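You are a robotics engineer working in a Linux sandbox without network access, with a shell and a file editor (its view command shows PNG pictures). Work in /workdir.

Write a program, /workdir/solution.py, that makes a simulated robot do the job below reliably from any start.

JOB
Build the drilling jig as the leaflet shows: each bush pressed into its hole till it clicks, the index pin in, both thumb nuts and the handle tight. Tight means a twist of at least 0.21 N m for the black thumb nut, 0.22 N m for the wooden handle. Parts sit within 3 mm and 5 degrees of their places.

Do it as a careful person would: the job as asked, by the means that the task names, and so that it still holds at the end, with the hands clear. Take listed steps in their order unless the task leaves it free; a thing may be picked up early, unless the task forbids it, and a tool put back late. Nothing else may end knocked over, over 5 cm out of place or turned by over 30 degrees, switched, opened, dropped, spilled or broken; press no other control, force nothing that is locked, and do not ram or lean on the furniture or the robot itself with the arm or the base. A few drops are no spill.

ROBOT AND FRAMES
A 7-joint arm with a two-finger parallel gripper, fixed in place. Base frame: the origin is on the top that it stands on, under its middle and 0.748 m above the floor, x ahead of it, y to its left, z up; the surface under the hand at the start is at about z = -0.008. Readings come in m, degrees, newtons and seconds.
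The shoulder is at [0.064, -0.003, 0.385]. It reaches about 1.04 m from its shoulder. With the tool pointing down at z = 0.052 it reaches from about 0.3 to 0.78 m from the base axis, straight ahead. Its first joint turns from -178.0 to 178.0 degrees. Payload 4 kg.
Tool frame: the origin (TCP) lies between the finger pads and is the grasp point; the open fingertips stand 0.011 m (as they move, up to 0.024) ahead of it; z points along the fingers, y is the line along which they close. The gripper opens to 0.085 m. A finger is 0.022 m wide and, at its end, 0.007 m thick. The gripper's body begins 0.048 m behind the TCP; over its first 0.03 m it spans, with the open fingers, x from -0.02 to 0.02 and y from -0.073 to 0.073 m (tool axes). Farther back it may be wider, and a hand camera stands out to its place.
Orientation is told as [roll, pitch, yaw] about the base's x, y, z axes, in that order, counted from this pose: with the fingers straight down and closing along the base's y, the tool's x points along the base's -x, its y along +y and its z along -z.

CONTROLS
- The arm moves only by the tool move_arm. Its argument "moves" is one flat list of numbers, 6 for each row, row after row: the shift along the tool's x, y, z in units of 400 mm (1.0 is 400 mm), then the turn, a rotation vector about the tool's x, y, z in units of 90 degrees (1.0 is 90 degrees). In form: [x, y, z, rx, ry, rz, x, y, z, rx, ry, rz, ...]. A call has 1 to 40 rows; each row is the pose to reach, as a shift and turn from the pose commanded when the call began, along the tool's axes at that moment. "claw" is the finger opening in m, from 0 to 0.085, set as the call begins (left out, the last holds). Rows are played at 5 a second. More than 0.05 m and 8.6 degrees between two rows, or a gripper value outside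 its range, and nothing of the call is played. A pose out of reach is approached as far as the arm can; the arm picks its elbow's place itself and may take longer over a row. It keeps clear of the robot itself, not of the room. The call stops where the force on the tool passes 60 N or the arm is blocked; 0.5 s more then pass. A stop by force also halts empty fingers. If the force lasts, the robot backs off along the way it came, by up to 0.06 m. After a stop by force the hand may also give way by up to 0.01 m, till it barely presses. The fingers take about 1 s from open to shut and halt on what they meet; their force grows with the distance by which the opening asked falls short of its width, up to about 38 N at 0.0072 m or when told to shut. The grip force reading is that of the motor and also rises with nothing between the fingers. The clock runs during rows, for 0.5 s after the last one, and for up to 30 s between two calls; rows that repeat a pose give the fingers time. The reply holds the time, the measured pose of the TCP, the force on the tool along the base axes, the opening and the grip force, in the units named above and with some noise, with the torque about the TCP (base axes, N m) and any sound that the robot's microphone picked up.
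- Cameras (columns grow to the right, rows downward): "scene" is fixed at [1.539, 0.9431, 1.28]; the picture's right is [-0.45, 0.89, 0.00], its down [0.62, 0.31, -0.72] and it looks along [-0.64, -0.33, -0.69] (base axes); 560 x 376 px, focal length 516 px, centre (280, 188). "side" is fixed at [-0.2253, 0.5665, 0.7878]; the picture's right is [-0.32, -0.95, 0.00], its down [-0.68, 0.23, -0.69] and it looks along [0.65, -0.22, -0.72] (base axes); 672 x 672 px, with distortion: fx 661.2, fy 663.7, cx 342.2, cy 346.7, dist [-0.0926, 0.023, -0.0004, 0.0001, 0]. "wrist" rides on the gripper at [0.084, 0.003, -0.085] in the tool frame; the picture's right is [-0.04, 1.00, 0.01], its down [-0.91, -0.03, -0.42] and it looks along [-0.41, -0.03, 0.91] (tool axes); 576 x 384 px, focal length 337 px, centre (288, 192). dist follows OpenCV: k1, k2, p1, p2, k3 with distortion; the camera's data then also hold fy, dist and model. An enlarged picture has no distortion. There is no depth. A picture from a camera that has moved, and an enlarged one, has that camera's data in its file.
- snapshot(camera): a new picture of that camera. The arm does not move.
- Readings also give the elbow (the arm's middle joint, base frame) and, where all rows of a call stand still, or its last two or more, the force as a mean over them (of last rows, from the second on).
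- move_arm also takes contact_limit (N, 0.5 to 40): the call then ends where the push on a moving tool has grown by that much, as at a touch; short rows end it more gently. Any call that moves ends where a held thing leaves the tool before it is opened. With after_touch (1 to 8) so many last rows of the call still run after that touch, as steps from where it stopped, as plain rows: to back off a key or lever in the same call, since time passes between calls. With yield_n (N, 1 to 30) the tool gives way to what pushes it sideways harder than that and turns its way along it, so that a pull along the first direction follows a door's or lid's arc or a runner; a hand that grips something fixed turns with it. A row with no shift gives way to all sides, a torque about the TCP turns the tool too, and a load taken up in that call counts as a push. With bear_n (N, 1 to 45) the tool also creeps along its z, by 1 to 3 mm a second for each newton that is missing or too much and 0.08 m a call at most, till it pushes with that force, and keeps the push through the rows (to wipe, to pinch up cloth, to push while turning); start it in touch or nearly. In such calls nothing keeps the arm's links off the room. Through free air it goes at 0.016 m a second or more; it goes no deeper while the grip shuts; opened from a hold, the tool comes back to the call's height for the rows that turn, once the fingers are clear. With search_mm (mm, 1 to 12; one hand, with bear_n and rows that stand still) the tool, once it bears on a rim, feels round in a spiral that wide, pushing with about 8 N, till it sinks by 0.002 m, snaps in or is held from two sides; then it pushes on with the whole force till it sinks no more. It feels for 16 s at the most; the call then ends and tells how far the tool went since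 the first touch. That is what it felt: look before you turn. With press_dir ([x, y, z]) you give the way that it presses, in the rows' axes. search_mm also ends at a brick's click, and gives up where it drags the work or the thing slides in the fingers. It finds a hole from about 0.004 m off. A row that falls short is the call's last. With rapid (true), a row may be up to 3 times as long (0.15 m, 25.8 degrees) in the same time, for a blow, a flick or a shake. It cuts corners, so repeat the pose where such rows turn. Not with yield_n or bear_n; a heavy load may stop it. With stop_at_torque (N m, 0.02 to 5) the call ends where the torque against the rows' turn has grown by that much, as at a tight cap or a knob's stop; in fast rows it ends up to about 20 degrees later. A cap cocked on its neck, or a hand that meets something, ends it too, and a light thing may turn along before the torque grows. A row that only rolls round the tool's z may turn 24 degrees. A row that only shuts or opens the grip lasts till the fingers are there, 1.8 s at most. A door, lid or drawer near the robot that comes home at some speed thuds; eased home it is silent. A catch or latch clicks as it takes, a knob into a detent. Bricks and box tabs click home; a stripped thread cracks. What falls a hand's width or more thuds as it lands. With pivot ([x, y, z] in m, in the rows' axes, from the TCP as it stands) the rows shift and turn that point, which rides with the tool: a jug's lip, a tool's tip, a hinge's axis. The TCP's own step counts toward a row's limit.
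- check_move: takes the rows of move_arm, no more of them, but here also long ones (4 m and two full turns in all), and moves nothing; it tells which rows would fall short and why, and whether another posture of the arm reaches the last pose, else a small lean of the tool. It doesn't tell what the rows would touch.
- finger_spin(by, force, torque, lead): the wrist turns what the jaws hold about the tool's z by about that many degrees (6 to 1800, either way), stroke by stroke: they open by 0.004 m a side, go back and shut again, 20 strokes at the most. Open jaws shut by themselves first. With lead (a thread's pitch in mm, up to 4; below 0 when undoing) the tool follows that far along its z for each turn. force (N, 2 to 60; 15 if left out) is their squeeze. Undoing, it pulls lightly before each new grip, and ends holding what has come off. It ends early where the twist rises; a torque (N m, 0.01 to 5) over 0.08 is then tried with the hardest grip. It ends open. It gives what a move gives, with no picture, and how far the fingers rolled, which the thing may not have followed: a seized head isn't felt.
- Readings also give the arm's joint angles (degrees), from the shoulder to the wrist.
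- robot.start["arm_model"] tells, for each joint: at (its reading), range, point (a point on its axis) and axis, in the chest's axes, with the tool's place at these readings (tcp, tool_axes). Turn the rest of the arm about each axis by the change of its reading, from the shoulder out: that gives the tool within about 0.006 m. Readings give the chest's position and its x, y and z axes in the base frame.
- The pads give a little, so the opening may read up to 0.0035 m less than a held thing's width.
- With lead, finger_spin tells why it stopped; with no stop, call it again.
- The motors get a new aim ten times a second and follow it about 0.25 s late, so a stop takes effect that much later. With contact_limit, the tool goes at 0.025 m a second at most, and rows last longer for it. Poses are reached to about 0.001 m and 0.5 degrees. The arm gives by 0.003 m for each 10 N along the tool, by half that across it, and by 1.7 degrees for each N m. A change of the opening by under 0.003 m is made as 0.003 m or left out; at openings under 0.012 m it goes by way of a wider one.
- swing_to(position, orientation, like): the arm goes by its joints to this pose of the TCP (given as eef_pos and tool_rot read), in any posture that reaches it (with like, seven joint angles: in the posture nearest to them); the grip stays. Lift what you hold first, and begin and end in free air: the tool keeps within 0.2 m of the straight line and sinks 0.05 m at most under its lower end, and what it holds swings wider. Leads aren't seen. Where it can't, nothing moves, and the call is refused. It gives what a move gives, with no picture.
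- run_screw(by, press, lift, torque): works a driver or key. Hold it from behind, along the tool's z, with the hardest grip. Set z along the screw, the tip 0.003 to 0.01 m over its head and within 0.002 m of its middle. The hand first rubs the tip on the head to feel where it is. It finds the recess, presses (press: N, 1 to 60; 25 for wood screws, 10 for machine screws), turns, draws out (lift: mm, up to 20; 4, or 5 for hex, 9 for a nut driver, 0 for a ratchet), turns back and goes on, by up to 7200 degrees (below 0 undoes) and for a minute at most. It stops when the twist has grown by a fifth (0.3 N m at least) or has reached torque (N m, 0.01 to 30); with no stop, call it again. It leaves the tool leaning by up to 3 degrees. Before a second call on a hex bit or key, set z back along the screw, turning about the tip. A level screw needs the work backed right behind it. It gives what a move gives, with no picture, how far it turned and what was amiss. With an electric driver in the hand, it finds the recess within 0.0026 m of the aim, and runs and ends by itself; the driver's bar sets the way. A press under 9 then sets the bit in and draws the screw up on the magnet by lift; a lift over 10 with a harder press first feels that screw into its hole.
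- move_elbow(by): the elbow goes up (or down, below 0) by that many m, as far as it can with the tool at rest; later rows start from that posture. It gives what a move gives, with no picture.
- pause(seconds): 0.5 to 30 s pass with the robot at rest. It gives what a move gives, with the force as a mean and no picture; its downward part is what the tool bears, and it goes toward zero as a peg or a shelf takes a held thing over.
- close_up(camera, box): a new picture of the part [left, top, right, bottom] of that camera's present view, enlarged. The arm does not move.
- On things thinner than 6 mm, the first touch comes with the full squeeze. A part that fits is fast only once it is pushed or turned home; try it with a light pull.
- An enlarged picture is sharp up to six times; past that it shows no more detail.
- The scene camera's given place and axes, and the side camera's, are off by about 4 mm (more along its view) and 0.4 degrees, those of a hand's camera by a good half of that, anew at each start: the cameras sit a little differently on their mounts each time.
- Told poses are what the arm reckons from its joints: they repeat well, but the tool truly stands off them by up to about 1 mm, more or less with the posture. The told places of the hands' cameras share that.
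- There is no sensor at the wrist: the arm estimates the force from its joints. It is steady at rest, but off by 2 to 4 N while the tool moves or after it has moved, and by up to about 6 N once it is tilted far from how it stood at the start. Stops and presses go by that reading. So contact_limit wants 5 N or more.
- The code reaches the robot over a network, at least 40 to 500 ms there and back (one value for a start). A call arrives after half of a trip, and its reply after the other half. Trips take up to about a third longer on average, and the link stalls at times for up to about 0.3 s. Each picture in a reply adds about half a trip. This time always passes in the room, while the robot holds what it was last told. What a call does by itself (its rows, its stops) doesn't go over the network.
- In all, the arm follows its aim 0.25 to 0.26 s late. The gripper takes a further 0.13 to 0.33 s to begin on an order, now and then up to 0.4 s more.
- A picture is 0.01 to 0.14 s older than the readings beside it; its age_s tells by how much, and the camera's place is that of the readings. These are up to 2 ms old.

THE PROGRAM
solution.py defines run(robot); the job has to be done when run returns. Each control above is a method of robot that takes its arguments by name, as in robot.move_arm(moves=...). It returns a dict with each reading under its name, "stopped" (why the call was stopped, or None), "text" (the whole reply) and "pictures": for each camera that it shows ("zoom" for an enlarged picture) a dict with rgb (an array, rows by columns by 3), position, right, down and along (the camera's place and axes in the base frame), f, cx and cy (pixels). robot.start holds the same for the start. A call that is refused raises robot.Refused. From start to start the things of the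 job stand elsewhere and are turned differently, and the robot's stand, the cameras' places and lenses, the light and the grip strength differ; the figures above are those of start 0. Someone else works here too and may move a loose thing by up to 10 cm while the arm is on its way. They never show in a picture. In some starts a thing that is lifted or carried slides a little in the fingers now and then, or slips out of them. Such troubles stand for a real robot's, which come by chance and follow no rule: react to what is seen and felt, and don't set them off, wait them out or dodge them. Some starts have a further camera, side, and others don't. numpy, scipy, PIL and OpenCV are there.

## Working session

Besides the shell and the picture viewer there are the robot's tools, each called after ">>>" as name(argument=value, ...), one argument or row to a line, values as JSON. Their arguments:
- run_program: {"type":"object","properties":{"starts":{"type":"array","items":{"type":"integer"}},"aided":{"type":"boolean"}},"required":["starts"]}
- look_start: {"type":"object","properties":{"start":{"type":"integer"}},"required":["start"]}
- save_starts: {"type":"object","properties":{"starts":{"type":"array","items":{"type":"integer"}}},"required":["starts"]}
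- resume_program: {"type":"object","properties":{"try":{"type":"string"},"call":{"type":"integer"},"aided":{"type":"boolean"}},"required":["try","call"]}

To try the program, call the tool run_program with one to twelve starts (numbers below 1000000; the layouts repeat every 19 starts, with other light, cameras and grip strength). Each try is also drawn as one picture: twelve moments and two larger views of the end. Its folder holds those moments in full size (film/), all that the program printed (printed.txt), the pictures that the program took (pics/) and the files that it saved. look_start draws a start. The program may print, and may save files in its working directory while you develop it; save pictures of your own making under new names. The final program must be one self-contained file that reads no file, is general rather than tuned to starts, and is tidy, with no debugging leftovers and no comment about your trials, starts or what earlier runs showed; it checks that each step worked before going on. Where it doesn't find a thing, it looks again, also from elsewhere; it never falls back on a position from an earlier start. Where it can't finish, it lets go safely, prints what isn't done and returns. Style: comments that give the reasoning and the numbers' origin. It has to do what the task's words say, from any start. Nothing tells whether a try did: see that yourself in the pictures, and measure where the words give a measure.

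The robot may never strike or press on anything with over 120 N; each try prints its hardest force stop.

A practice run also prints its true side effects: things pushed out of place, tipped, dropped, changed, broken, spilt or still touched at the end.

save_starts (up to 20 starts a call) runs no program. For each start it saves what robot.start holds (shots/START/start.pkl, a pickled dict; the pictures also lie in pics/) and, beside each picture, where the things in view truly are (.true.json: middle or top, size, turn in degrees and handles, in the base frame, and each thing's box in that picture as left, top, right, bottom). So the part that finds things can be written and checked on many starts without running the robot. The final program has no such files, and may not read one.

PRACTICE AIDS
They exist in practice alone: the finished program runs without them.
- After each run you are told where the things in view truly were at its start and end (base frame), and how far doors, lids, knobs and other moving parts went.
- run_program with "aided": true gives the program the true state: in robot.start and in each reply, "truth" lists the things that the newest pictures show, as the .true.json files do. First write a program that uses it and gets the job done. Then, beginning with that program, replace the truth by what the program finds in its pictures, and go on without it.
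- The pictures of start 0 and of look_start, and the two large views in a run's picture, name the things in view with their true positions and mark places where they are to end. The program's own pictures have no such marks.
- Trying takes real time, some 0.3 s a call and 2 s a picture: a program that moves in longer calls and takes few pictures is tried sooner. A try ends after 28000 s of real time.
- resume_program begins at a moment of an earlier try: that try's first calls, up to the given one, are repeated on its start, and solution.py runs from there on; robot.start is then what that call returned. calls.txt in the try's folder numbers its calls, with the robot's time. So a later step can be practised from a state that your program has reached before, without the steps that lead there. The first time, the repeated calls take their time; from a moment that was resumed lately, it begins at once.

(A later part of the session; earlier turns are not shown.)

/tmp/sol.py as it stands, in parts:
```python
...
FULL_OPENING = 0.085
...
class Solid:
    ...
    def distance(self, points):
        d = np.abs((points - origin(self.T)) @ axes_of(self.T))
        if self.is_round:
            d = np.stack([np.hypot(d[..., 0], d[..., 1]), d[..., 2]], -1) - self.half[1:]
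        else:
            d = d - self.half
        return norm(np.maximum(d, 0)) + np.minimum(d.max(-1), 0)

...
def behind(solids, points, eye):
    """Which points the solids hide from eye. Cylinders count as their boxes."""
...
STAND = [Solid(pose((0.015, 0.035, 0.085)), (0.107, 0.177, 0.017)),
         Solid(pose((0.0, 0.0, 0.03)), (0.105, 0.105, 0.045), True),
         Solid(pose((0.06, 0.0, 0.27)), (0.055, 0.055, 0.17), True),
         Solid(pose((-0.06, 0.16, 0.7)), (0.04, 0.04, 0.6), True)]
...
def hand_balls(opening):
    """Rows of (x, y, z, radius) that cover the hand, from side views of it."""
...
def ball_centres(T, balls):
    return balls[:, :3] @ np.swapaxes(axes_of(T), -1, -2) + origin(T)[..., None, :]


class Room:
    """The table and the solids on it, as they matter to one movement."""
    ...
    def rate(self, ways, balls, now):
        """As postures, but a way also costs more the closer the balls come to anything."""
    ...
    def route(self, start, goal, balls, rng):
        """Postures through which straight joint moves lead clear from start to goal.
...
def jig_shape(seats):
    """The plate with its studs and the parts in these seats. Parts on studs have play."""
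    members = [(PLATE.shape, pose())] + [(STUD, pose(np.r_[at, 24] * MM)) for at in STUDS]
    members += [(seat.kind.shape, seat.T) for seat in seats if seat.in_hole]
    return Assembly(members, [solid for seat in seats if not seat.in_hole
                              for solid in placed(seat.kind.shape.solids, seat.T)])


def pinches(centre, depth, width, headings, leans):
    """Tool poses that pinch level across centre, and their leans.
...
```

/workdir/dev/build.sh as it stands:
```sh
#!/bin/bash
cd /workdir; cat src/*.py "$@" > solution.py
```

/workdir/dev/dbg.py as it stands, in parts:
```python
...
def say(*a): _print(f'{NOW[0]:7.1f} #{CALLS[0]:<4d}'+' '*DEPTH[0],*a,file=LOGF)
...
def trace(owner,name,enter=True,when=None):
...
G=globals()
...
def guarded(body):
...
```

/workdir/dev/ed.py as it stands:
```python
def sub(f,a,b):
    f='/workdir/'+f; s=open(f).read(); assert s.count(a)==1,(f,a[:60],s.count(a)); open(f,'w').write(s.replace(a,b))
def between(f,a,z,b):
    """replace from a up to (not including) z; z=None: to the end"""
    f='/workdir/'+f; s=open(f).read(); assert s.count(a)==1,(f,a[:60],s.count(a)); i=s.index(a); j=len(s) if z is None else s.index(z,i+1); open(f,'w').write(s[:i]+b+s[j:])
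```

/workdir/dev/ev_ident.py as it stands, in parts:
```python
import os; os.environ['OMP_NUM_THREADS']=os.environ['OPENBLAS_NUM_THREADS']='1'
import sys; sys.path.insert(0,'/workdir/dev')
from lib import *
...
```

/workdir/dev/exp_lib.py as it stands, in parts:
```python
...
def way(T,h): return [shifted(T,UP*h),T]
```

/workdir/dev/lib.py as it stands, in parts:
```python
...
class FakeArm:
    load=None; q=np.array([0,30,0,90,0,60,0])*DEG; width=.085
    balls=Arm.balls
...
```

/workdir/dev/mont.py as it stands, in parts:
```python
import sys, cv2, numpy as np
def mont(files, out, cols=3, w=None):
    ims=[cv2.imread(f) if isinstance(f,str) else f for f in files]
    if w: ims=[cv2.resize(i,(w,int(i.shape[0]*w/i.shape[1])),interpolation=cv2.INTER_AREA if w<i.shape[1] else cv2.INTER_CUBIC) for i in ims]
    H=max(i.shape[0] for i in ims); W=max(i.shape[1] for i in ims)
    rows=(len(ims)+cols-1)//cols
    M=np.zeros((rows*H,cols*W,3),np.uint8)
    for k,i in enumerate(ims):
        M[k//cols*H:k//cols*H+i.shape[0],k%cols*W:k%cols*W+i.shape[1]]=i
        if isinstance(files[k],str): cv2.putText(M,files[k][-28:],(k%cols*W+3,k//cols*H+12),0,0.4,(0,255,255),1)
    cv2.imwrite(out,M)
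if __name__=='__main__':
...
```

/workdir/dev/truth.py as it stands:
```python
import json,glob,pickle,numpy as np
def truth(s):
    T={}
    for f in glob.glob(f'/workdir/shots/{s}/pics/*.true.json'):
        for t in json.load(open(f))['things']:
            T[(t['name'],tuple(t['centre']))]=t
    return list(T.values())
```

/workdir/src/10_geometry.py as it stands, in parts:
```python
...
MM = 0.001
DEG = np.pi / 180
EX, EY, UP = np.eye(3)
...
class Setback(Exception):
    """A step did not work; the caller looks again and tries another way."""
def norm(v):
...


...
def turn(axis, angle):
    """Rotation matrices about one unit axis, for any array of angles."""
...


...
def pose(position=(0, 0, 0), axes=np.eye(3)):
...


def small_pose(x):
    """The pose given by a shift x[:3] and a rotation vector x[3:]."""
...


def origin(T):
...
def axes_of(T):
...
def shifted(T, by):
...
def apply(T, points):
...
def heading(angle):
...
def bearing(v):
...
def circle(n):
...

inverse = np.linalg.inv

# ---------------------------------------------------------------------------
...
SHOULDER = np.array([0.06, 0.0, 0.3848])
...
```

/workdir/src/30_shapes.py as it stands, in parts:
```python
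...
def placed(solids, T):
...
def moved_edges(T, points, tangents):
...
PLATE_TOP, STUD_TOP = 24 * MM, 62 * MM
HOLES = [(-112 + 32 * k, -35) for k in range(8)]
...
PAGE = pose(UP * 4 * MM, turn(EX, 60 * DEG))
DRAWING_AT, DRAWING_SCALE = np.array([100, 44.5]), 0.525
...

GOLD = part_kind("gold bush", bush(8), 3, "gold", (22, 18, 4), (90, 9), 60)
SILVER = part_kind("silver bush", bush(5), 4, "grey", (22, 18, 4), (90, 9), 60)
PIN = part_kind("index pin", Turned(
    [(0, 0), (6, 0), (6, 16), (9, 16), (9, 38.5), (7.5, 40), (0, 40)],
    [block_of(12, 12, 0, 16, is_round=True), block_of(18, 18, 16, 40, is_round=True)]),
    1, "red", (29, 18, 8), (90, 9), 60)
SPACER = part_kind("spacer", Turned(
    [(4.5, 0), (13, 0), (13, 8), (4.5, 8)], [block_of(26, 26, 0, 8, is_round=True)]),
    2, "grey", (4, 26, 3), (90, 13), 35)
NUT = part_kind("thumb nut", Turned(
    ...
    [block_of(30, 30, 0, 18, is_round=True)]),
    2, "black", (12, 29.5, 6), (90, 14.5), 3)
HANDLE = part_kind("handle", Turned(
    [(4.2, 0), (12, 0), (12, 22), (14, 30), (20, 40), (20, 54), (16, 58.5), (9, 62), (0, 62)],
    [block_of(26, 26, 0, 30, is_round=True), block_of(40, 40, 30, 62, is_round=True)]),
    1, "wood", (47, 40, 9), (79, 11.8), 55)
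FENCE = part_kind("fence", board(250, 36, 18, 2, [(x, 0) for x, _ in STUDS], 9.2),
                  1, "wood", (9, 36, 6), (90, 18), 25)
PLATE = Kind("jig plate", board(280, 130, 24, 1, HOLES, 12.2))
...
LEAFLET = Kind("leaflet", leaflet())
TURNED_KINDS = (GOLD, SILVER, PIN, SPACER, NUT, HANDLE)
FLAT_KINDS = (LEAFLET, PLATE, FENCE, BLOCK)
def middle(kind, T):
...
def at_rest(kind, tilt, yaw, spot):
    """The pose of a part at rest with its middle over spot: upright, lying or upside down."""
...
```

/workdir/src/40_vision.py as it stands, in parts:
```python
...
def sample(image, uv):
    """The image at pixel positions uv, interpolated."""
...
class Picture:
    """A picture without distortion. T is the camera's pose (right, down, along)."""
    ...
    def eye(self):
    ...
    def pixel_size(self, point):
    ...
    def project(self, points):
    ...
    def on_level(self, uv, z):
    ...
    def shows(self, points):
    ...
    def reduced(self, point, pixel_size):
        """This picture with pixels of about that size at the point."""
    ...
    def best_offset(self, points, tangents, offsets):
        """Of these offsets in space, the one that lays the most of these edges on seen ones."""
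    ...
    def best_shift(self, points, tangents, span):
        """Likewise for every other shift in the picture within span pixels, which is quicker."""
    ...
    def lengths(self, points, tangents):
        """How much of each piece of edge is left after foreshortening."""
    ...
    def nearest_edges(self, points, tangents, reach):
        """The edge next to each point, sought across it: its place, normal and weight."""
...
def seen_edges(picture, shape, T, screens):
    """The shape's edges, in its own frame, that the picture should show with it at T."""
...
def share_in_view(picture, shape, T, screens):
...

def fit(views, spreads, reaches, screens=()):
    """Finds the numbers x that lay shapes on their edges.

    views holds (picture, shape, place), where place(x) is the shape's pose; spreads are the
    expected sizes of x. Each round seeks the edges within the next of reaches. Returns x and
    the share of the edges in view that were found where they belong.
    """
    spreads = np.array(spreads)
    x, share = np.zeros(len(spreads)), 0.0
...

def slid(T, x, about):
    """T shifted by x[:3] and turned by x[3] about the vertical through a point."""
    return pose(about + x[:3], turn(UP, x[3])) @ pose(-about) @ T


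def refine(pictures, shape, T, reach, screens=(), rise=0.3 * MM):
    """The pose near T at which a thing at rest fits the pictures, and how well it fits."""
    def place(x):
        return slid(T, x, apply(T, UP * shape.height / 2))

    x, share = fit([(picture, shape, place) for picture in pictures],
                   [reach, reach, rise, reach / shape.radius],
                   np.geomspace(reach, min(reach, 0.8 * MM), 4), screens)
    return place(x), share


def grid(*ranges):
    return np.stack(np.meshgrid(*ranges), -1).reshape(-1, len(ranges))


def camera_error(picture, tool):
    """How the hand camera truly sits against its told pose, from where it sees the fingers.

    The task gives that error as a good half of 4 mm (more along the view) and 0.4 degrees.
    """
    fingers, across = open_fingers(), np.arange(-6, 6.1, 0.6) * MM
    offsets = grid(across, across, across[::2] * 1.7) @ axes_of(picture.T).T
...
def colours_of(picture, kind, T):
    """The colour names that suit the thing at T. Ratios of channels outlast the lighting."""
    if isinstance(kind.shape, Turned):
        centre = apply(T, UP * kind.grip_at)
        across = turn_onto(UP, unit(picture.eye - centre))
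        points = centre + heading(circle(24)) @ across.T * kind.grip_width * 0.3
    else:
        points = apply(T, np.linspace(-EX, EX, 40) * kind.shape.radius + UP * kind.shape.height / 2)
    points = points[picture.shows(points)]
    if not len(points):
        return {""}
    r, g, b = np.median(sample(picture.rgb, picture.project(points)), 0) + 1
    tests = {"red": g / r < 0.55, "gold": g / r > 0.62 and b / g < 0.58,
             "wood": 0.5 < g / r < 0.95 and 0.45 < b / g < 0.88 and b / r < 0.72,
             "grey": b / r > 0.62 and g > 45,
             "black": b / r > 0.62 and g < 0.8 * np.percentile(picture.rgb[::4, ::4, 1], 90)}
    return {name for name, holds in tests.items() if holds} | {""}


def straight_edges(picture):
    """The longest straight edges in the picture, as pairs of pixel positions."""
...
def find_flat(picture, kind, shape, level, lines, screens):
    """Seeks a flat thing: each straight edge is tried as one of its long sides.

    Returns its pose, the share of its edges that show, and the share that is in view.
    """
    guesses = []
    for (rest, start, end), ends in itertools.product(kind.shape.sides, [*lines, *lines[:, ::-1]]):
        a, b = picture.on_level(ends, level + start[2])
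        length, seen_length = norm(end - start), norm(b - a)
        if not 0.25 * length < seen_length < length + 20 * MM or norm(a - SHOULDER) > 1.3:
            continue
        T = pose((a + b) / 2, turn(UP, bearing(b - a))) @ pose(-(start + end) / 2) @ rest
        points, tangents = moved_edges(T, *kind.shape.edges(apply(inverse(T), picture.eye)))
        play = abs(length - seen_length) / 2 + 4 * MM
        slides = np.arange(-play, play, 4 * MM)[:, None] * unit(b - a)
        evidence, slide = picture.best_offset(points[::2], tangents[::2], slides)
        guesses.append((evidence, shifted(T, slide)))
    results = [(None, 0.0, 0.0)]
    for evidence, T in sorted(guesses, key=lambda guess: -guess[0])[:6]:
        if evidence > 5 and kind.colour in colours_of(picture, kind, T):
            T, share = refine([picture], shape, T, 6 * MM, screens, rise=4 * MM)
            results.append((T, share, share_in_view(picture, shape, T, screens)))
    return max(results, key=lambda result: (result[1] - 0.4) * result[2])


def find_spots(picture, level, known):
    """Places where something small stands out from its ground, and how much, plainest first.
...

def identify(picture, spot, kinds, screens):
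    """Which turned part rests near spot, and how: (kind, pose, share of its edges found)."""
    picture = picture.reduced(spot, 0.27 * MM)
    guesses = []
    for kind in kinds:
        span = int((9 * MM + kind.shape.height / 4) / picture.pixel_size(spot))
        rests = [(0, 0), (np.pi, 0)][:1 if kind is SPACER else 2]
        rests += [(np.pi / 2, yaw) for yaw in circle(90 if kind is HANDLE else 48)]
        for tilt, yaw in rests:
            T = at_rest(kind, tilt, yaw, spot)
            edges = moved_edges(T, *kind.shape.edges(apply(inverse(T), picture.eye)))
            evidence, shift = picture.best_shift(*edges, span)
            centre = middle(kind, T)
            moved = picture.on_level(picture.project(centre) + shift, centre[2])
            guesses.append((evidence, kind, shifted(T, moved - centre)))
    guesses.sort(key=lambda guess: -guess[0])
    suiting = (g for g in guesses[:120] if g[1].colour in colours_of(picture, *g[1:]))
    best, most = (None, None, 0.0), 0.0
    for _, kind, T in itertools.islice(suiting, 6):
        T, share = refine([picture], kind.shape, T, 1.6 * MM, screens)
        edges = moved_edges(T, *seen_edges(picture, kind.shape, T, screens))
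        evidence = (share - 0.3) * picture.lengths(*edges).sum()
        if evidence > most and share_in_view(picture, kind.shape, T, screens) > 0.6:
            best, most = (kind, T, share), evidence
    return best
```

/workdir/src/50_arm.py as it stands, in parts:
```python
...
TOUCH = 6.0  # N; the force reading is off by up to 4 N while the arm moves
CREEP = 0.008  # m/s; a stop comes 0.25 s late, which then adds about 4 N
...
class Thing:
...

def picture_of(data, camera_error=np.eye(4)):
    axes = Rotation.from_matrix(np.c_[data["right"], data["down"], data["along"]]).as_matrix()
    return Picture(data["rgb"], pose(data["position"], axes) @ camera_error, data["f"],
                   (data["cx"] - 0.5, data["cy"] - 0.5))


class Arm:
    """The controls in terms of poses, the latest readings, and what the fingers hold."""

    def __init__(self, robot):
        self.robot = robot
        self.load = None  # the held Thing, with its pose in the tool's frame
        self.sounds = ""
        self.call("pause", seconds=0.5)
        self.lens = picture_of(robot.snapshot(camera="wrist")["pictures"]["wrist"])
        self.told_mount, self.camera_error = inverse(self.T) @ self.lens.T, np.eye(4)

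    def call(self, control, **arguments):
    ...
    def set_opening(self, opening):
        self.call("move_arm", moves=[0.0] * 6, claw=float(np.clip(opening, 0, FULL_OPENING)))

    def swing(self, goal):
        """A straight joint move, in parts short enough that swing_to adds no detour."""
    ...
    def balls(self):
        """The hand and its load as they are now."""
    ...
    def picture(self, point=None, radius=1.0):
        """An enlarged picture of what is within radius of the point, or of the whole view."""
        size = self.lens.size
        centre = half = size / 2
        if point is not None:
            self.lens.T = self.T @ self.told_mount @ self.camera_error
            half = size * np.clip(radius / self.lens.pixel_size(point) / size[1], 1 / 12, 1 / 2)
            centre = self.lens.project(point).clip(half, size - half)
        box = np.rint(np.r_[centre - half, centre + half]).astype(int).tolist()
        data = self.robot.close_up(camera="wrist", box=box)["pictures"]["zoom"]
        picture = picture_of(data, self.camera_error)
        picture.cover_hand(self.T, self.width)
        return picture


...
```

View /workdir/view/a.png

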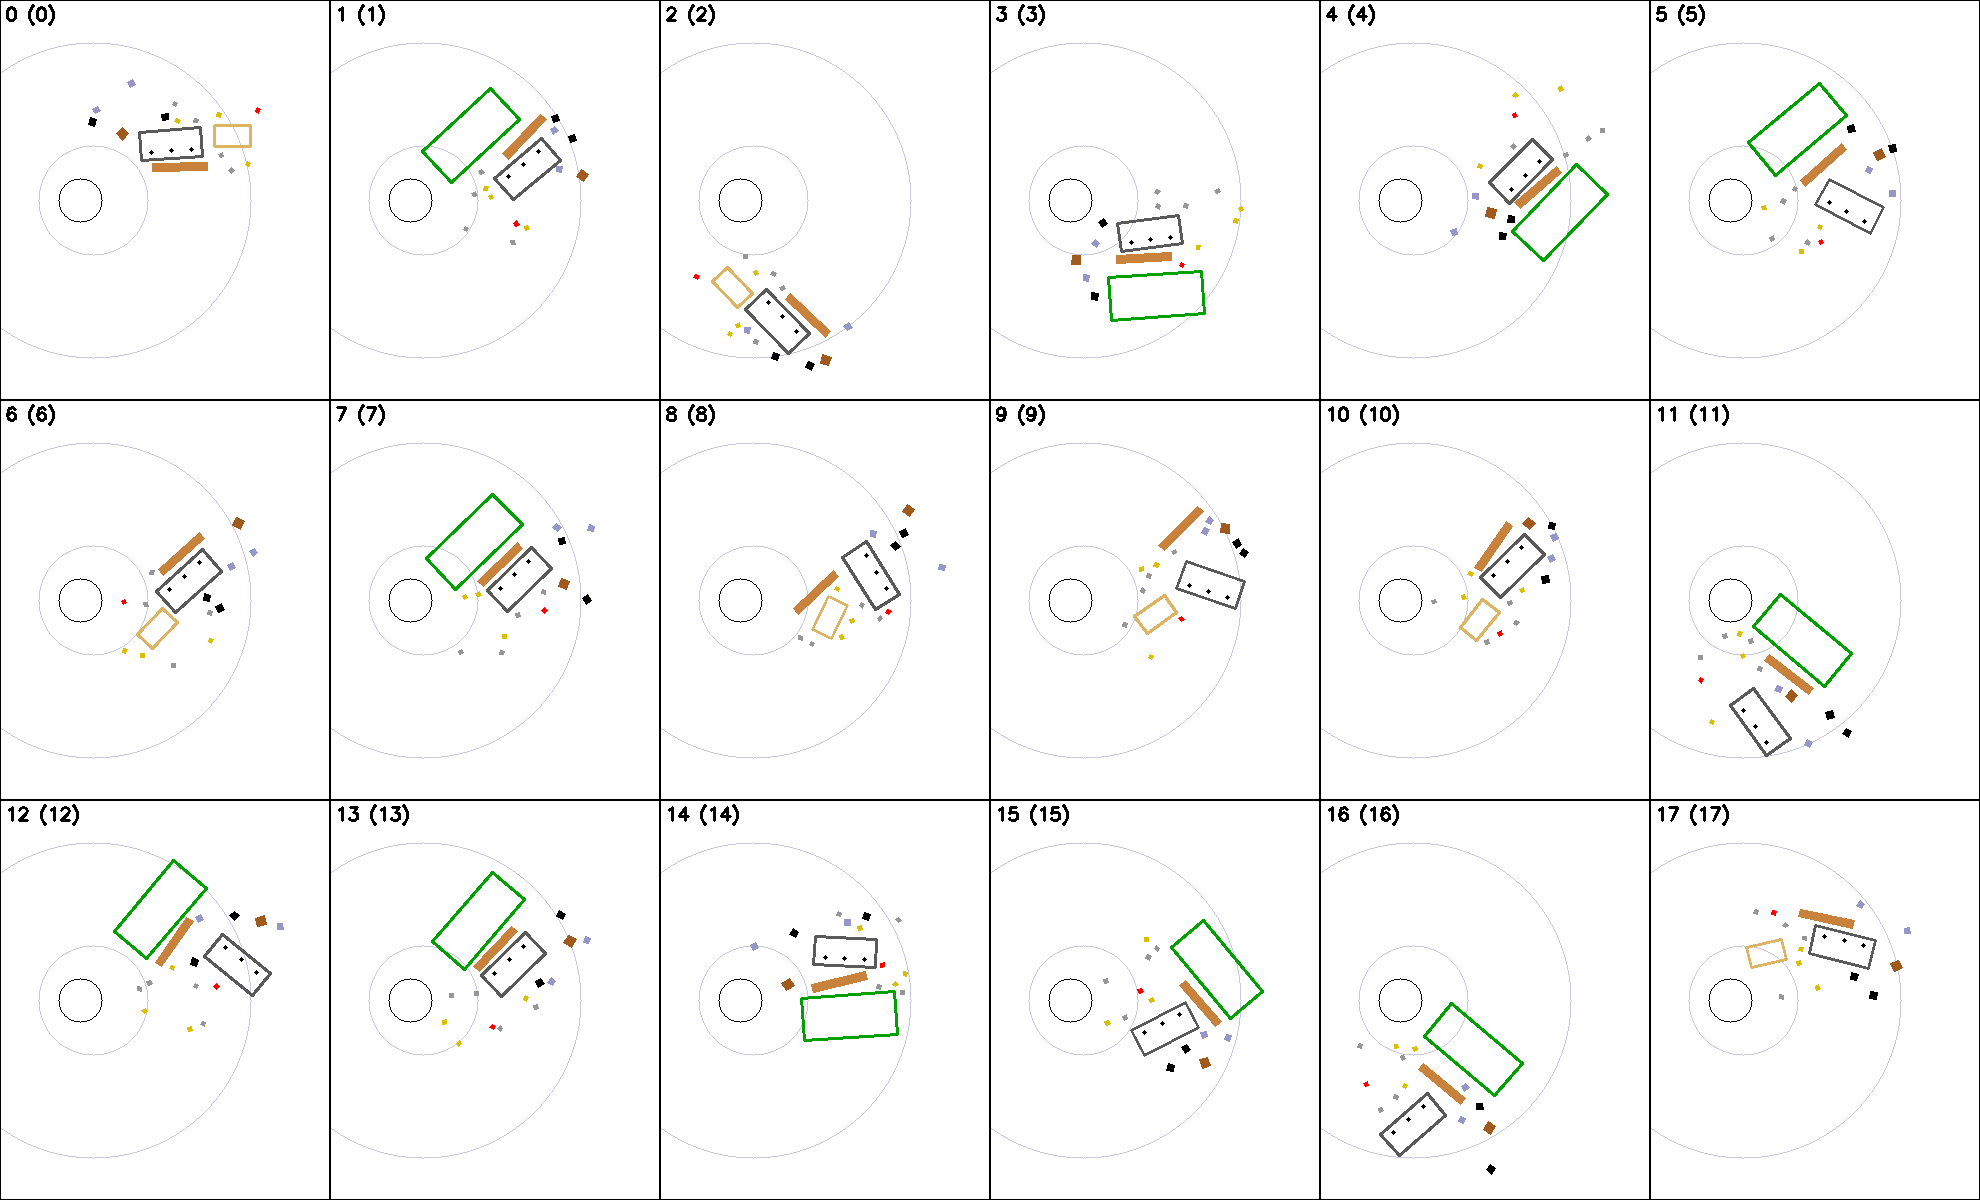

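```bash
cd /workdir && cat > /tmp/e.py <<'E'
import sys; sys.path.insert(0,'/workdir/dev')
from ed import *
V='src/40_vision.py'
sub(V,'''def grid(*ranges):
    return np.stack(np.meshgrid(*ranges), -1).reshape(-1, len(ranges))


''','''def track(picture, shape, T, span, screens=()):
    """As refine, for a thing that may be as far as span from T."""
    centre, steps = apply(T, UP * shape.height / 2), np.linspace(-span, span, 17)
    coarse = picture.reduced(centre, span / 12)
    edges, guesses = seen_edges(picture, shape, T, screens), []
    for angle in np.linspace(-1, 1, 7) * min(span / shape.radius, 10 * DEG):
        turned = slid(T, np.r_[0, 0, 0, angle], centre)
        evidence, offset = coarse.best_offset(*moved_edges(turned, *edges), grid(steps, steps, [0]))
        guesses.append((evidence, shifted(turned, offset)))
    return refine(picture, shape, best_of(guesses), max(span / 4, 1.6 * MM), screens)


def track_in_hand(picture, tool, kind, T):
    """Likewise for a held part at T in the tool's frame. It can slide and swivel on the pads."""
    pivot = tool @ pose(apply(T, UP * kind.grip_at))
    steps, guesses = np.arange(-6, 6.1, 0.75) * MM, []
    coarse = picture.reduced(origin(pivot), 0.4 * MM)
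    for angle in np.linspace(-1, 1, 21) * (10 if kind is FENCE else 30) * DEG:
        turned = pivot @ pose(axes=turn(EY, angle)) @ inverse(pivot) @ tool @ T
        edges = moved_edges(turned, *seen_edges(picture, kind.shape, turned, ()))
        evidence, offset = coarse.best_offset(*edges, grid(steps, [0], steps) @ axes_of(tool).T)
        guesses.append((evidence, shifted(turned, offset)))

    def fitted(start):
        def place(x):
            return pivot @ small_pose(x) @ inverse(pivot) @ start

        spreads = np.r_[np.array([1, 0.2, 1]) * MM, np.array([0.4, 2, 0.4]) * DEG]
        x, share = fit([(picture, kind.shape, place)], spreads, np.geomspace(1.5, 0.5, 4) * MM)
        return share, (inverse(tool) @ place(x), share)

    return best_of([fitted(tool @ T), fitted(best_of(guesses))])


''')
sub('src/10_geometry.py','''inverse = np.linalg.inv
''','''def grid(*ranges):
    return np.stack(np.meshgrid(*ranges), -1).reshape(-1, len(ranges))


def best_of(scored):
    return max(scored, key=lambda pair: pair[0])[1]


inverse = np.linalg.inv
''')
between(V,'def refine(','def track(','''def refine(picture, shape, T, reach, screens=(), rise=0.3 * MM):
    """The pose near T at which a thing at rest fits the picture, and how well it fits."""
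    def place(x):
        return slid(T, x, apply(T, UP * shape.height / 2))

    x, share = fit([(picture, shape, place)], [reach, reach, rise, reach / shape.radius],
                   np.geomspace(reach, 0.8 * MM, 4), screens)
    return place(x), share


''')
between(V,'def fit(','def slid(','''def fit(picture, shape, place, spreads, reaches, screens=()):
    """Finds the numbers x for which the shape, at the pose place(x), lies on its edges.

    spreads are the expected sizes of x. Each round seeks the edges within the next of
    reaches. Returns x and the share of the edges in view that were found where they belong.
    """
    spreads = np.array(spreads)
    x = np.zeros(len(spreads))
    for reach in reaches:
        points, tangents = seen_edges(picture, shape, place(x), screens)
        if len(points) < 8:
            return x, 0.0
        there, along = moved_edges(place(x), points, tangents)
        uv, normals, clarity = picture.nearest_edges(there, along, reach)
        slack = max(0.5, reach / 4 / picture.pixel_size(there.mean(0)))

        def misses(x):
            return ((picture.project(apply(place(x), points)) - uv) * normals).sum(1) / slack

        for _ in range(5):  # Gauss-Newton steps that give little weight to stray edges
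            miss = misses(x)
            slopes = np.stack([misses(x + step) - miss for step in np.diag(spreads) / 100], 1) * 100
            weighted = slopes.T * clarity / (1 + miss ** 2) / 4
            x = x - spreads * np.linalg.solve(weighted @ slopes + np.eye(len(x)),
                                              weighted @ miss + x / spreads)
    return x, float(np.mean(clarity * (np.abs(misses(x)) < 2)))


''')
s=open(V).read()
import re
s=re.sub(r'fit\(\[\((picture, [\w.]+, place)\)\]',r'fit(\1',s).replace('refine([picture]','refine(picture')
open(V,'w').write(s)
between(V,'    tests = {"red"','    return {name for','''    white = np.percentile(picture.rgb[::4, ::4, 1], 90)
    tests = {"red": g / r < 0.58, "gold": g / r > 0.6 and b / g < 0.66 and b / r < 0.65,
             "wood": 0.6 < g / r < 1 and 0.45 < b / g < 0.88 and b / r < 0.8,
             "grey": b / r > 0.75 and g > 0.4 * white, "black": b / r > 0.75 and g < 0.65 * white}
''')
between(V,'def identify(',None,'''def identify(picture, spot, kinds, screens):
    """Which turned part rests near spot, and how: (kind, pose, share of its edges found)."""
    picture = picture.reduced(spot, 0.27 * MM)

    def guess(kind, tilt, yaw):
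        T = at_rest(kind, tilt, yaw, spot)
        edges = moved_edges(T, *kind.shape.edges(apply(inverse(T), picture.eye)))
        span = int((9 * MM + kind.shape.height / 4) / picture.pixel_size(spot))
        evidence, shift = picture.best_shift(*edges, span)
        centre = middle(kind, T)
        moved = picture.on_level(picture.project(centre) + shift, centre[2])
        return evidence, kind, shifted(T, moved - centre)

    guesses = []
    for kind in kinds:
        guesses.append(guess(kind, 0, 0))
        if kind is not SPACER:  # which is alike either way up and does not stay on its rim
            lying = [guess(kind, np.pi / 2, yaw) for yaw in circle(90 if kind is HANDLE else 48)]
            evidence = np.array([g[0] for g in lying])
            peaks = evidence == ndimage.maximum_filter1d(evidence, 3, mode="wrap")
            guesses += [guess(kind, np.pi, 0), *itertools.compress(lying, peaks)]
    guesses.sort(key=lambda g: -g[0])
    suiting = (g for g in guesses[:50] if g[1].colour in colours_of(picture, *g[1:]))
    results = [(0.0, (None, None, 0.0))]
    for _, kind, T in itertools.islice(suiting, 6):
        T, share = refine(picture, kind.shape, T, 1.6 * MM, screens)
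        edges = moved_edges(T, *seen_edges(picture, kind.shape, T, screens))
        if share_in_view(picture, kind.shape, T, screens) > 0.6:
            results.append(((share - 0.4) * picture.lengths(*edges).sum(), (kind, T, share)))
    return best_of(results)
''')
S='src/30_shapes.py'
sub(S,'"gold", (22, 18, 4), (90, 9), 60)','"gold", (23, 18, 7.5), (90, 9), 55)')
sub(S,'"grey", (22, 18, 4), (90, 9), 60)','"grey", (23, 18, 7.5), (90, 9), 55)')
sub(S,'(29, 18, 8), (90, 9), 60)','(30, 18, 11), (90, 9), 55)')
sub(S,'(4, 26, 3), (90, 13), 35)','(4, 26, 3), (90, 13), 40)')
sub(S,'(12, 29.5, 6), (90, 14.5), 3)','(12, 29.5, 7), (90, 14.5), 50)')
sub(S,'(9, 36, 6), (90, 18), 25)','(9, 36, 7), (90, 18), 30)')
A='src/50_arm.py'
between(A,'def picture_of','class Arm','''def picture_of(data, error=np.eye(4), tint=1.0):
    axes = Rotation.from_matrix(np.c_[data["right"], data["down"], data["along"]]).as_matrix()
    return Picture(np.minimum(data["rgb"] / tint, 255), pose(data["position"], axes) @ error,
                   data["f"], (data["cx"] - 0.5, data["cy"] - 0.5))


''')
sub(A,'''        self.told_mount, self.camera_error = inverse(self.T) @ self.lens.T, np.eye(4)
''','''        self.told_mount = inverse(self.T) @ self.lens.T
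        self.camera_error, self.tint = np.eye(4), np.ones(3)  # until they are measured
''')
sub(A,'''        self.sounds = ""
''','''        self.sounds, self.opening = "", None
''')
sub(A,'''        self.call("move_arm", moves=[0.0] * 6, claw=float(np.clip(opening, 0, FULL_OPENING)))
''','''        if opening != self.opening:
            self.call("move_arm", moves=[0.0] * 6, claw=float(opening))
            self.opening = opening
''')
sub(A,'''        picture = picture_of(data, self.camera_error)
        picture.cover_hand''','''        picture = picture_of(data, self.camera_error, self.tint)
        self.T = picture.T @ inverse(self.told_mount @ self.camera_error)  # the newest reading
        picture.cover_hand''')
E
python /tmp/e.py
cat > src/60_bench.py <<'E'
# ---------------------------------------------------------------------------
# The bench: what lies where, and the looking that keeps that up to date.
# ---------------------------------------------------------------------------

TALLEST_THING = 0.28  # the leaflet, with the table's height in doubt
CAMERA_DOWN = np.array([EY, EX, -UP]).T
# A thing is looked at 8 degrees above the picture's middle, clear of the fingertips.
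GAZE = pose(axes=turn(EX, 8 * DEG))
# Shares of a thing's edges: a true find shows 0.8 and more of them, a chance one under 0.7.
FOUND, STILL_THERE = 0.76, 0.6


def raised(tools, *heights):
    """Ways that lead straight down through these heights above the tool poses."""
    return np.stack([shifted(tools, UP * height) for height in heights], -3)


class Bench:
    def __init__(self, arm):
        self.arm, self.rng = arm, np.random.default_rng(0)
        self.table = 0.0  # until it is measured: the robot stands on it
        self.things = []
        self.ground = []  # places where something has stood, so that there is table there
        self.jig = jig_shape([])
        self.free_height = TALLEST_THING + 0.1  # to which the hand rises before it travels on

    def all(self, kind):
        return [thing for thing in self.things if thing.kind is kind]

    def the(self, kind):
        """A thing of that kind; it is looked for if none is known."""
        self.search([kind])
        if not self.all(kind):
            raise Setback(f"no {kind.name} is to be seen")
        return self.all(kind)[0]

    def add(self, kind, T):
        self.things.append(Thing(kind, T))
        self.ground.append(origin(T))
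        return self.things[-1]

    def forget(self, thing):
        self.things = [other for other in self.things if other is not thing]

    def shape(self, kind):
        return self.jig if kind is PLATE else kind.shape

    def solids(self, without=None):
        return [solid for thing in self.things if thing is not without
                for solid in placed(self.shape(thing.kind).solids, thing.T)]

    def screens(self, without=None):
        """All that can stand in the camera's way, apart from the hand."""
        load = self.arm.load
        held = placed(load.kind.shape.solids, self.arm.T @ load.T) if load else []
        return STAND + self.solids(without) + held

    def room(self, without=None, floor=0.0):
        return Room(self.table + (floor if self.all(LEAFLET) else TALLEST_THING),
                    self.solids(without))

    # -- Getting about --

    def rise(self):
        left = self.free_height - self.arm.T[2, 3]
        if left > 3 * MM:
            self.arm.shift(UP * left, 0.06)

    def travel(self, q):
        """Goes to a posture. With the floor raised so, it also clears parts not yet seen."""
        self.rise()
        stops = self.room(floor=20 * MM).route(self.arm.q, q, self.arm.balls(), self.rng)
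        if stops is None:
            raise Setback("there is no clear way for the arm")
        self.free_height = -np.inf
        for stop in stops:
            self.arm.swing(stop)
        self.free_height = self.arm.T[2, 3]

    def go(self, ways, opening, dislike=0.0, to=None):
        """Travels to the beginning of the best of the ways, and returns its index.

        Along the way the fingers are that far open and may touch the thing that it leads to.
        """
        q, cost = self.room(to).rate(ways, hand_balls(opening), self.arm.q)
        best = np.argmin(cost + dislike)
        if np.isinf((cost + dislike)[best]):
            raise Setback("the arm cannot get there")
        self.rise()
        if not self.arm.load and opening < self.arm.width:
            self.arm.set_opening(opening)
        self.travel(q[best])
        if not self.arm.load:
            self.arm.set_opening(opening)
        return best

    def view(self, point, distance, slants, headings=circle(12), of=None):
        """Aims the camera at a point from one of the slants (degrees), the earlier the better.

        A little chance in the choice lets a second look come from elsewhere.
        """
        towards, rank, farther = grid(headings, range(len(slants)), (0, 0.3)).T
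        R = turn(UP, towards) @ turn(EY, -np.take(slants, rank.astype(int)) * DEG) @ CAMERA_DOWN
        eyes = point - R[..., 2] * distance * (1 + farther[:, None])
        patch, solids = point + heading(circle(8)) * 15 * MM, STAND + self.solids(of)
        hidden = behind(solids, patch, eyes[:, None]).mean(1)
        tools = pose(eyes, R) @ inverse(self.arm.told_mount @ GAZE)
        self.go(tools[:, None], FULL_OPENING,
                0.3 * rank + 5 * (hidden + farther) + 0.3 * self.rng.random(len(tools)))

    # -- Finding things --

    def search(self, kinds, rounds=3):
        """Looks over the table, near the hand first, until one of each kind is known."""
        focus = np.r_[origin(self.arm.T)[:2], self.table]
        foot = np.r_[SHOULDER[:2], self.table]
        for round_ in range(rounds):
            # Three rings of views 0.3 m apart cover all that the arm can reach. Each round
            # looks from between the last one's views, and heeds fainter spots.
            points = [foot + heading(bearing(focus - foot) + angle + round_ * 2.4 / count) * radius
                      for radius, count in ((0.24, 5), (0.5, 10), (0.77, 14))
                      for angle in circle(count)]
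            for point in sorted(points, key=lambda p: norm(p - focus))[:14 + 6 * round_]:
                missing = [kind for kind in kinds if not self.all(kind)]
                if not missing:
                    return
                with suppress(Setback):
                    if missing[0] in TURNED_KINDS:
                        self.view(point, 0.42, (20, 30, 10, -15))
                        self.take_stock(2.6 - 0.6 * round_)
                    else:
                        self.view(point, 0.56, (10, 0, 20))
                        self.take_stock(np.inf)

    def take_stock(self, faintest=2.6):
        """Notes the flat things in the present view, and the small ones that stand out so."""
        picture = self.arm.picture()
        for kind in FLAT_KINDS:
            self.note_flat(picture, kind)
        for spot, salience in find_spots(picture, self.table, self.screens())[:16]:
            known = any(solid.distance(spot + UP * 6 * MM) < 4 * MM for solid in self.screens())
            if salience > faintest and not known and norm((spot - SHOULDER)[:2]) < 1.02:
                self.note_part(spot)

    def note_flat(self, picture, kind):
        """Checks a known flat thing against the picture, or seeks an unknown one in it."""
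        shape = self.shape(kind)
        for thing in self.all(kind):
            if share_in_view(picture, shape, thing.T, self.screens(thing)) < 0.55:
                return
            with suppress(Setback):
                return self.check(thing, picture, 10 * MM)
        T, share, in_view = find_flat(picture, kind, shape, self.table, straight_edges(picture),
                                      self.screens())
        if share > FOUND + 0.05 and in_view > 0.6:
            sight = middle(kind, T) - picture.eye  # its distance is the least sure
            self.add(kind, shifted(T, sight * (self.table - T[2, 3]) / sight[2]))

    def note_part(self, spot):
        kind, T, share = identify(self.arm.picture(spot + UP * 12 * MM, 50 * MM), spot,
                                  TURNED_KINDS, self.screens())
        if share < FOUND:
            return None
        self.things = [thing for thing in self.things if thing.kind in FLAT_KINDS
                       or norm(middle(thing.kind, thing.T) - middle(kind, T)) > 15 * MM]
        return self.add(kind, T)

    def check(self, thing, picture, span=6 * MM):
        """Measures a thing anew in the picture, or forgets it if it is no longer there."""
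        T, share = track(picture, self.shape(thing.kind), thing.T, span, self.screens(thing))
        if share < STILL_THERE:
            self.forget(thing)
            raise Setback(f"the {thing.kind.name} is not where it was")
        sight = middle(thing.kind, T) - picture.eye
        thing.T = shifted(T, sight * (thing.T[2, 3] - T[2, 3]) / sight[2])

    def inspect(self, thing):
        """Takes a close look at a loose part and at what is round it."""
        centre = middle(thing.kind, thing.T)
        if thing.kind in FLAT_KINDS:
            self.view(centre, 0.3, (15, 25, 5, 35), of=thing)
            self.check(thing, self.arm.picture(), 10 * MM)
            found = thing
        else:
            self.view(centre, 0.22, (30, 20, 40, 10, -15, 50, -30), of=thing)
            self.forget(thing)
            found = self.note_part(np.r_[centre[:2], self.table])
        self.take_stock()
        if found not in self.all(thing.kind):
            raise Setback(f"the {thing.kind.name} is not where it was")
        return found

    # -- Measuring --

    def calibrate(self):
        """Measures how the hand camera truly sits."""
        arm = self.arm
        self.rise()
        arm.set_opening(FULL_OPENING)
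        picture = arm.picture()
        picture.covered[:] = 0
        error, share = camera_error(picture, arm.T)
        if share < 0.85:
            self.view(origin(arm.T) * [1, 1, 0], 0.56, (10, 0, 20))  # for another background
            raise Setback("the camera does not see the fingers clearly")
        arm.camera_error = arm.camera_error @ error

    def hover(self, point, height, opening=0.0):
        """Brings the fingertips over a point of the jig, upright if the arm reaches so far."""
        tools, leans = pinches(point, 0, opening, circle(12), (0, 8, 16, 25))
        self.go(raised(tools, height, 3 * MM), opening, 8 * leans)

    def tip_height(self):
        return ball_centres(self.arm.T, hand_balls(self.arm.width))[:, 2].min()

    def feel_table(self):
        """Measures the table's height with a touch on the plate."""
        self.hover(apply(self.inspect(self.the(PLATE)).T, UP * PLATE_TOP), 30 * MM)
        if self.arm.shift(-UP * 55 * MM, CREEP, TOUCH):
            raise Setback("the plate was not felt where it was seen")
        change = self.tip_height() - PLATE_TOP - self.table
        self.table += change
        for thing in self.things:
            thing.T = shifted(thing.T, UP * change)

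    def read_leaflet(self):
        """The kind of part for each hole, from the colours in the "from above" drawing."""
        leaflet = self.the(LEAFLET)
        facing = bearing(leaflet.T[:, 1]) + np.linspace(-0.9, 0.9, 7)
        self.view(apply(leaflet.T @ PAGE, (0.04, 0.1, 0)), 0.42, (35, 25, 15, 5), facing, leaflet)
        self.check(leaflet, self.arm.picture(), 20 * MM)
        # A head is drawn 9.5 mm wide; a ring at 3.4 mm misses both its rim and its bore.
        dots = np.pad(DRAWING_AT + np.multiply(HOLES, DRAWING_SCALE), ((0, 0), (0, 1)))
        rings = apply(leaflet.T @ PAGE, (dots[:, None] + heading(circle(16)) * 3.4) * MM)
        picture = self.arm.picture(rings.mean((0, 1)), 65 * MM)
        paper = np.percentile(picture.rgb, 85, (0, 1))
        r, g, b = (np.median(sample(picture.rgb, picture.project(rings)), 1) / paper).T
        kinds = list(np.where(g / r < 0.62, PIN, np.where(b / r < 0.72, GOLD, SILVER)))
        if not picture.shows(rings).all() or kinds.count(PIN) != 1:
            raise Setback("the leaflet could not be read")
        self.arm.tint = self.arm.tint * paper / paper[1]  # white paper shows the light's colour
        return kinds


E
```

```text
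(no output)
```

```bash
cd /workdir && sed -i 's/    load=None; q=np.array/    T=np.eye(4); load=None; q=np.array/' dev/lib.py && timeout 570 python dev/ev_plan.py 2>&1 | tail -22
```

```text
0 [4s] go12/35/o12 go11/45 go11/45 si30/0@0.63 si11/45 si12/40 si17/35/o12/s25 in5/25 fe5/5/o6 sp3/0 sp3/0 th1/5 th1/5 ha31/5@0.36
1 [4s] go13/35/o6 go11/40 go11/40 si11/45 si31/15@0.25 si11/45 si31/15@0.30 in2/5 fe3/5 sp3/0 sp3/0 th1/5 th1/5 ha7/40
2 [4s] go17/50/s25 go11/45 go11/45 si30/0@0.63 si12/35 si11/45 si12/55 in3/5 fe3/5 sp3/0 sp3/0 th2/15 th1/5 ha7/40
3 [4s] go11/45 go12/35 go11/35 si11/40 si12/35 si11/45 si12/35 in2/5 fe5/5/o6 sp3/0 sp5/15 th1/5 th5/25 ha31/15@0.30
4 [4s] go36/25/E@0.84 go12/50 go11/35 si17/35/s25 si15/45/s25 si12/35/o12 si11/45 in2/5 fe4/10/o12 sp4/10 sp3/10 th1/0 th1/5 ha7/40
5 [4s] go11/45 go14/35/o6 go11/45 si32/20@0.23 si11/45 si12/45 si12/50 in2/5 fe3/5 sp3/0 sp3/0 th1/5 th1/5 ha30/0@0.62
6 [4s] go11/45 go11/45 go11/40 si11/45 si11/45 si11/45 si16/50/s25 in6/25 fe4/5/o12 sp4/10 sp3/0 th1/5 th1/5 ha6/40
7 [4s] go11/45 go17/35/s25 go11/45 si11/45 si12/35 si11/45 si12/35 in2/5 fe4/5/o12 sp3/0 sp5/20 th1/5 th1/0 ha30/0@0.62
8 [4s] go11/45 go14/35/o12 go11/45 si12/45 si15/35/s12 si11/45 si11/45 in2/5 fe3/10 sp6/30 sp3/0 th1/0 th1/5 ha32/25@0.79
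9 [4s] go11/45 go17/55/s25 go31/10@0.31 si12/45 si12/50 si12/40/o12 si13/55 in2/5 fe3/5 sp3/0 sp3/0 th1/5 th1/10 ha30/5@0.70
10 [4s] go12/40 go12/40/o12 go11/45 si12/40/o12 si11/45 si11/40 si17/55/s25 in2/5 fe3/5 sp3/0 sp3/0 th1/5 th1/5 ha7/30
11 [4s] go11/45 go18/45/o12/s25 goinf/60@0.16 si36/20/E@0.19 si37/20/E@0.18 si12/45/o12 si12/50 in3/5 fe3/5 sp3/0 sp3/0 th1/0 th2/10 ha7/35
12 [4s] go14/55/s12 go12/40 go12/45/o12 si31/20@0.23 si11/45 si12/40/o12 si11/45 in2/5 fe3/5 sp3/0 sp9/40 th1/0 th1/5 ha6/40
13 [4s] go11/45 go11/40 go11/45 si11/45 si12/45/o12 si11/35 si11/45 in3/5 fe5/10/o12 sp3/0 sp4/15 th1/5 th1/5 ha7/40
14 [4s] go30/0@0.70 go31/0/o12@0.64 go31/0@0.57 si31/10@0.74 si32/5/o6@0.58 si30/5@0.69 si11/45 in2/5 fe3/5 sp3/0 sp4/15 th1/0 th1/5 ha7/40
15 [4s] go35/35/s12@0.16 go14/35/s12 go13/35 si16/55/s25 si15/50/s12 si15/55/s12 si16/50/s25 in3/10 fe3/5 sp3/5 sp3/0 th1/5 th1/5 ha7/40
16 [4s] go11/45 go15/45/o12/s12 go32/20@0.24 si12/50 si14/35/s12 si12/40/o12 si11/35 in3/5 fe3/5 sp3/0 sp3/0 th1/5 th4/25 ha12/35/s25
17 [4s] go18/60/s25 go11/50 go12/40/o12 si12/45/o12 si12/55 si11/45 si11/40 in3/5 fe4/5/o12 sp4/15 sp3/0 th1/5 th1/5 ha11/40/s25
18 [4s] go16/40/o6/s12 go30/0@0.61 go31/15@0.28 si11/45 si11/40 si30/0@0.55 si11/45 in3/5 fe3/5 sp3/0 sp3/10 th1/0 th1/10 ha6/40
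```

```bash
cd /workdir && cat > dev/t_job.py <<'E'
for n in('inspect','feel_table','search'): trace(Bench,n,n!='search',(lambda r:False) if n=='search' else None)
for n in('take','put_down','make_room'): trace(Hand,n)
for n in('assemble','insert','feel','press','tighten','bring_within_reach'): trace(Job,n)
trace(Hand,'plan',False)
def _delta(name,k):
    f=G[name]
    def g(*a):
        r=f(*a); d=Rotation.from_matrix(axes_of(r[0])@axes_of(a[k]).T).as_rotvec()/DEG
        say(name,brief(a[0]),type(a[1]).__name__[:4],'d',(origin(r[0])-origin(a[k]))*1e3,d if k==3 else round(d[2],2),f'share {r[1]:.2f}'); return r
    G[name]=g
_delta('track',2); _delta('track_in_hand',3)
_brief=brief
def brief(v): return f'grasp {v.cost:.1f} lean {lean_of(v.way[-1])/DEG:.0f} o{v.opening*1e3:.0f} w{v.width*1e3:.0f} hold {_brief(v.hold)}' if isinstance(v,Grasp) else _brief(v)
_lg=Hand.let_go
def _letgo(self):
    P=self.bench.all(PLATE)
    if P and self.arm.load: say('let go at (plate)',brief(inverse(P[0].T)@self.arm.T@self.arm.load.T))
    _lg(self)
Hand.let_go=_letgo
run=guarded(run)
E
dev/build.sh dev/dbg.py dev/t_job.py; python -c "import solution"
```

```text
(no output)
```

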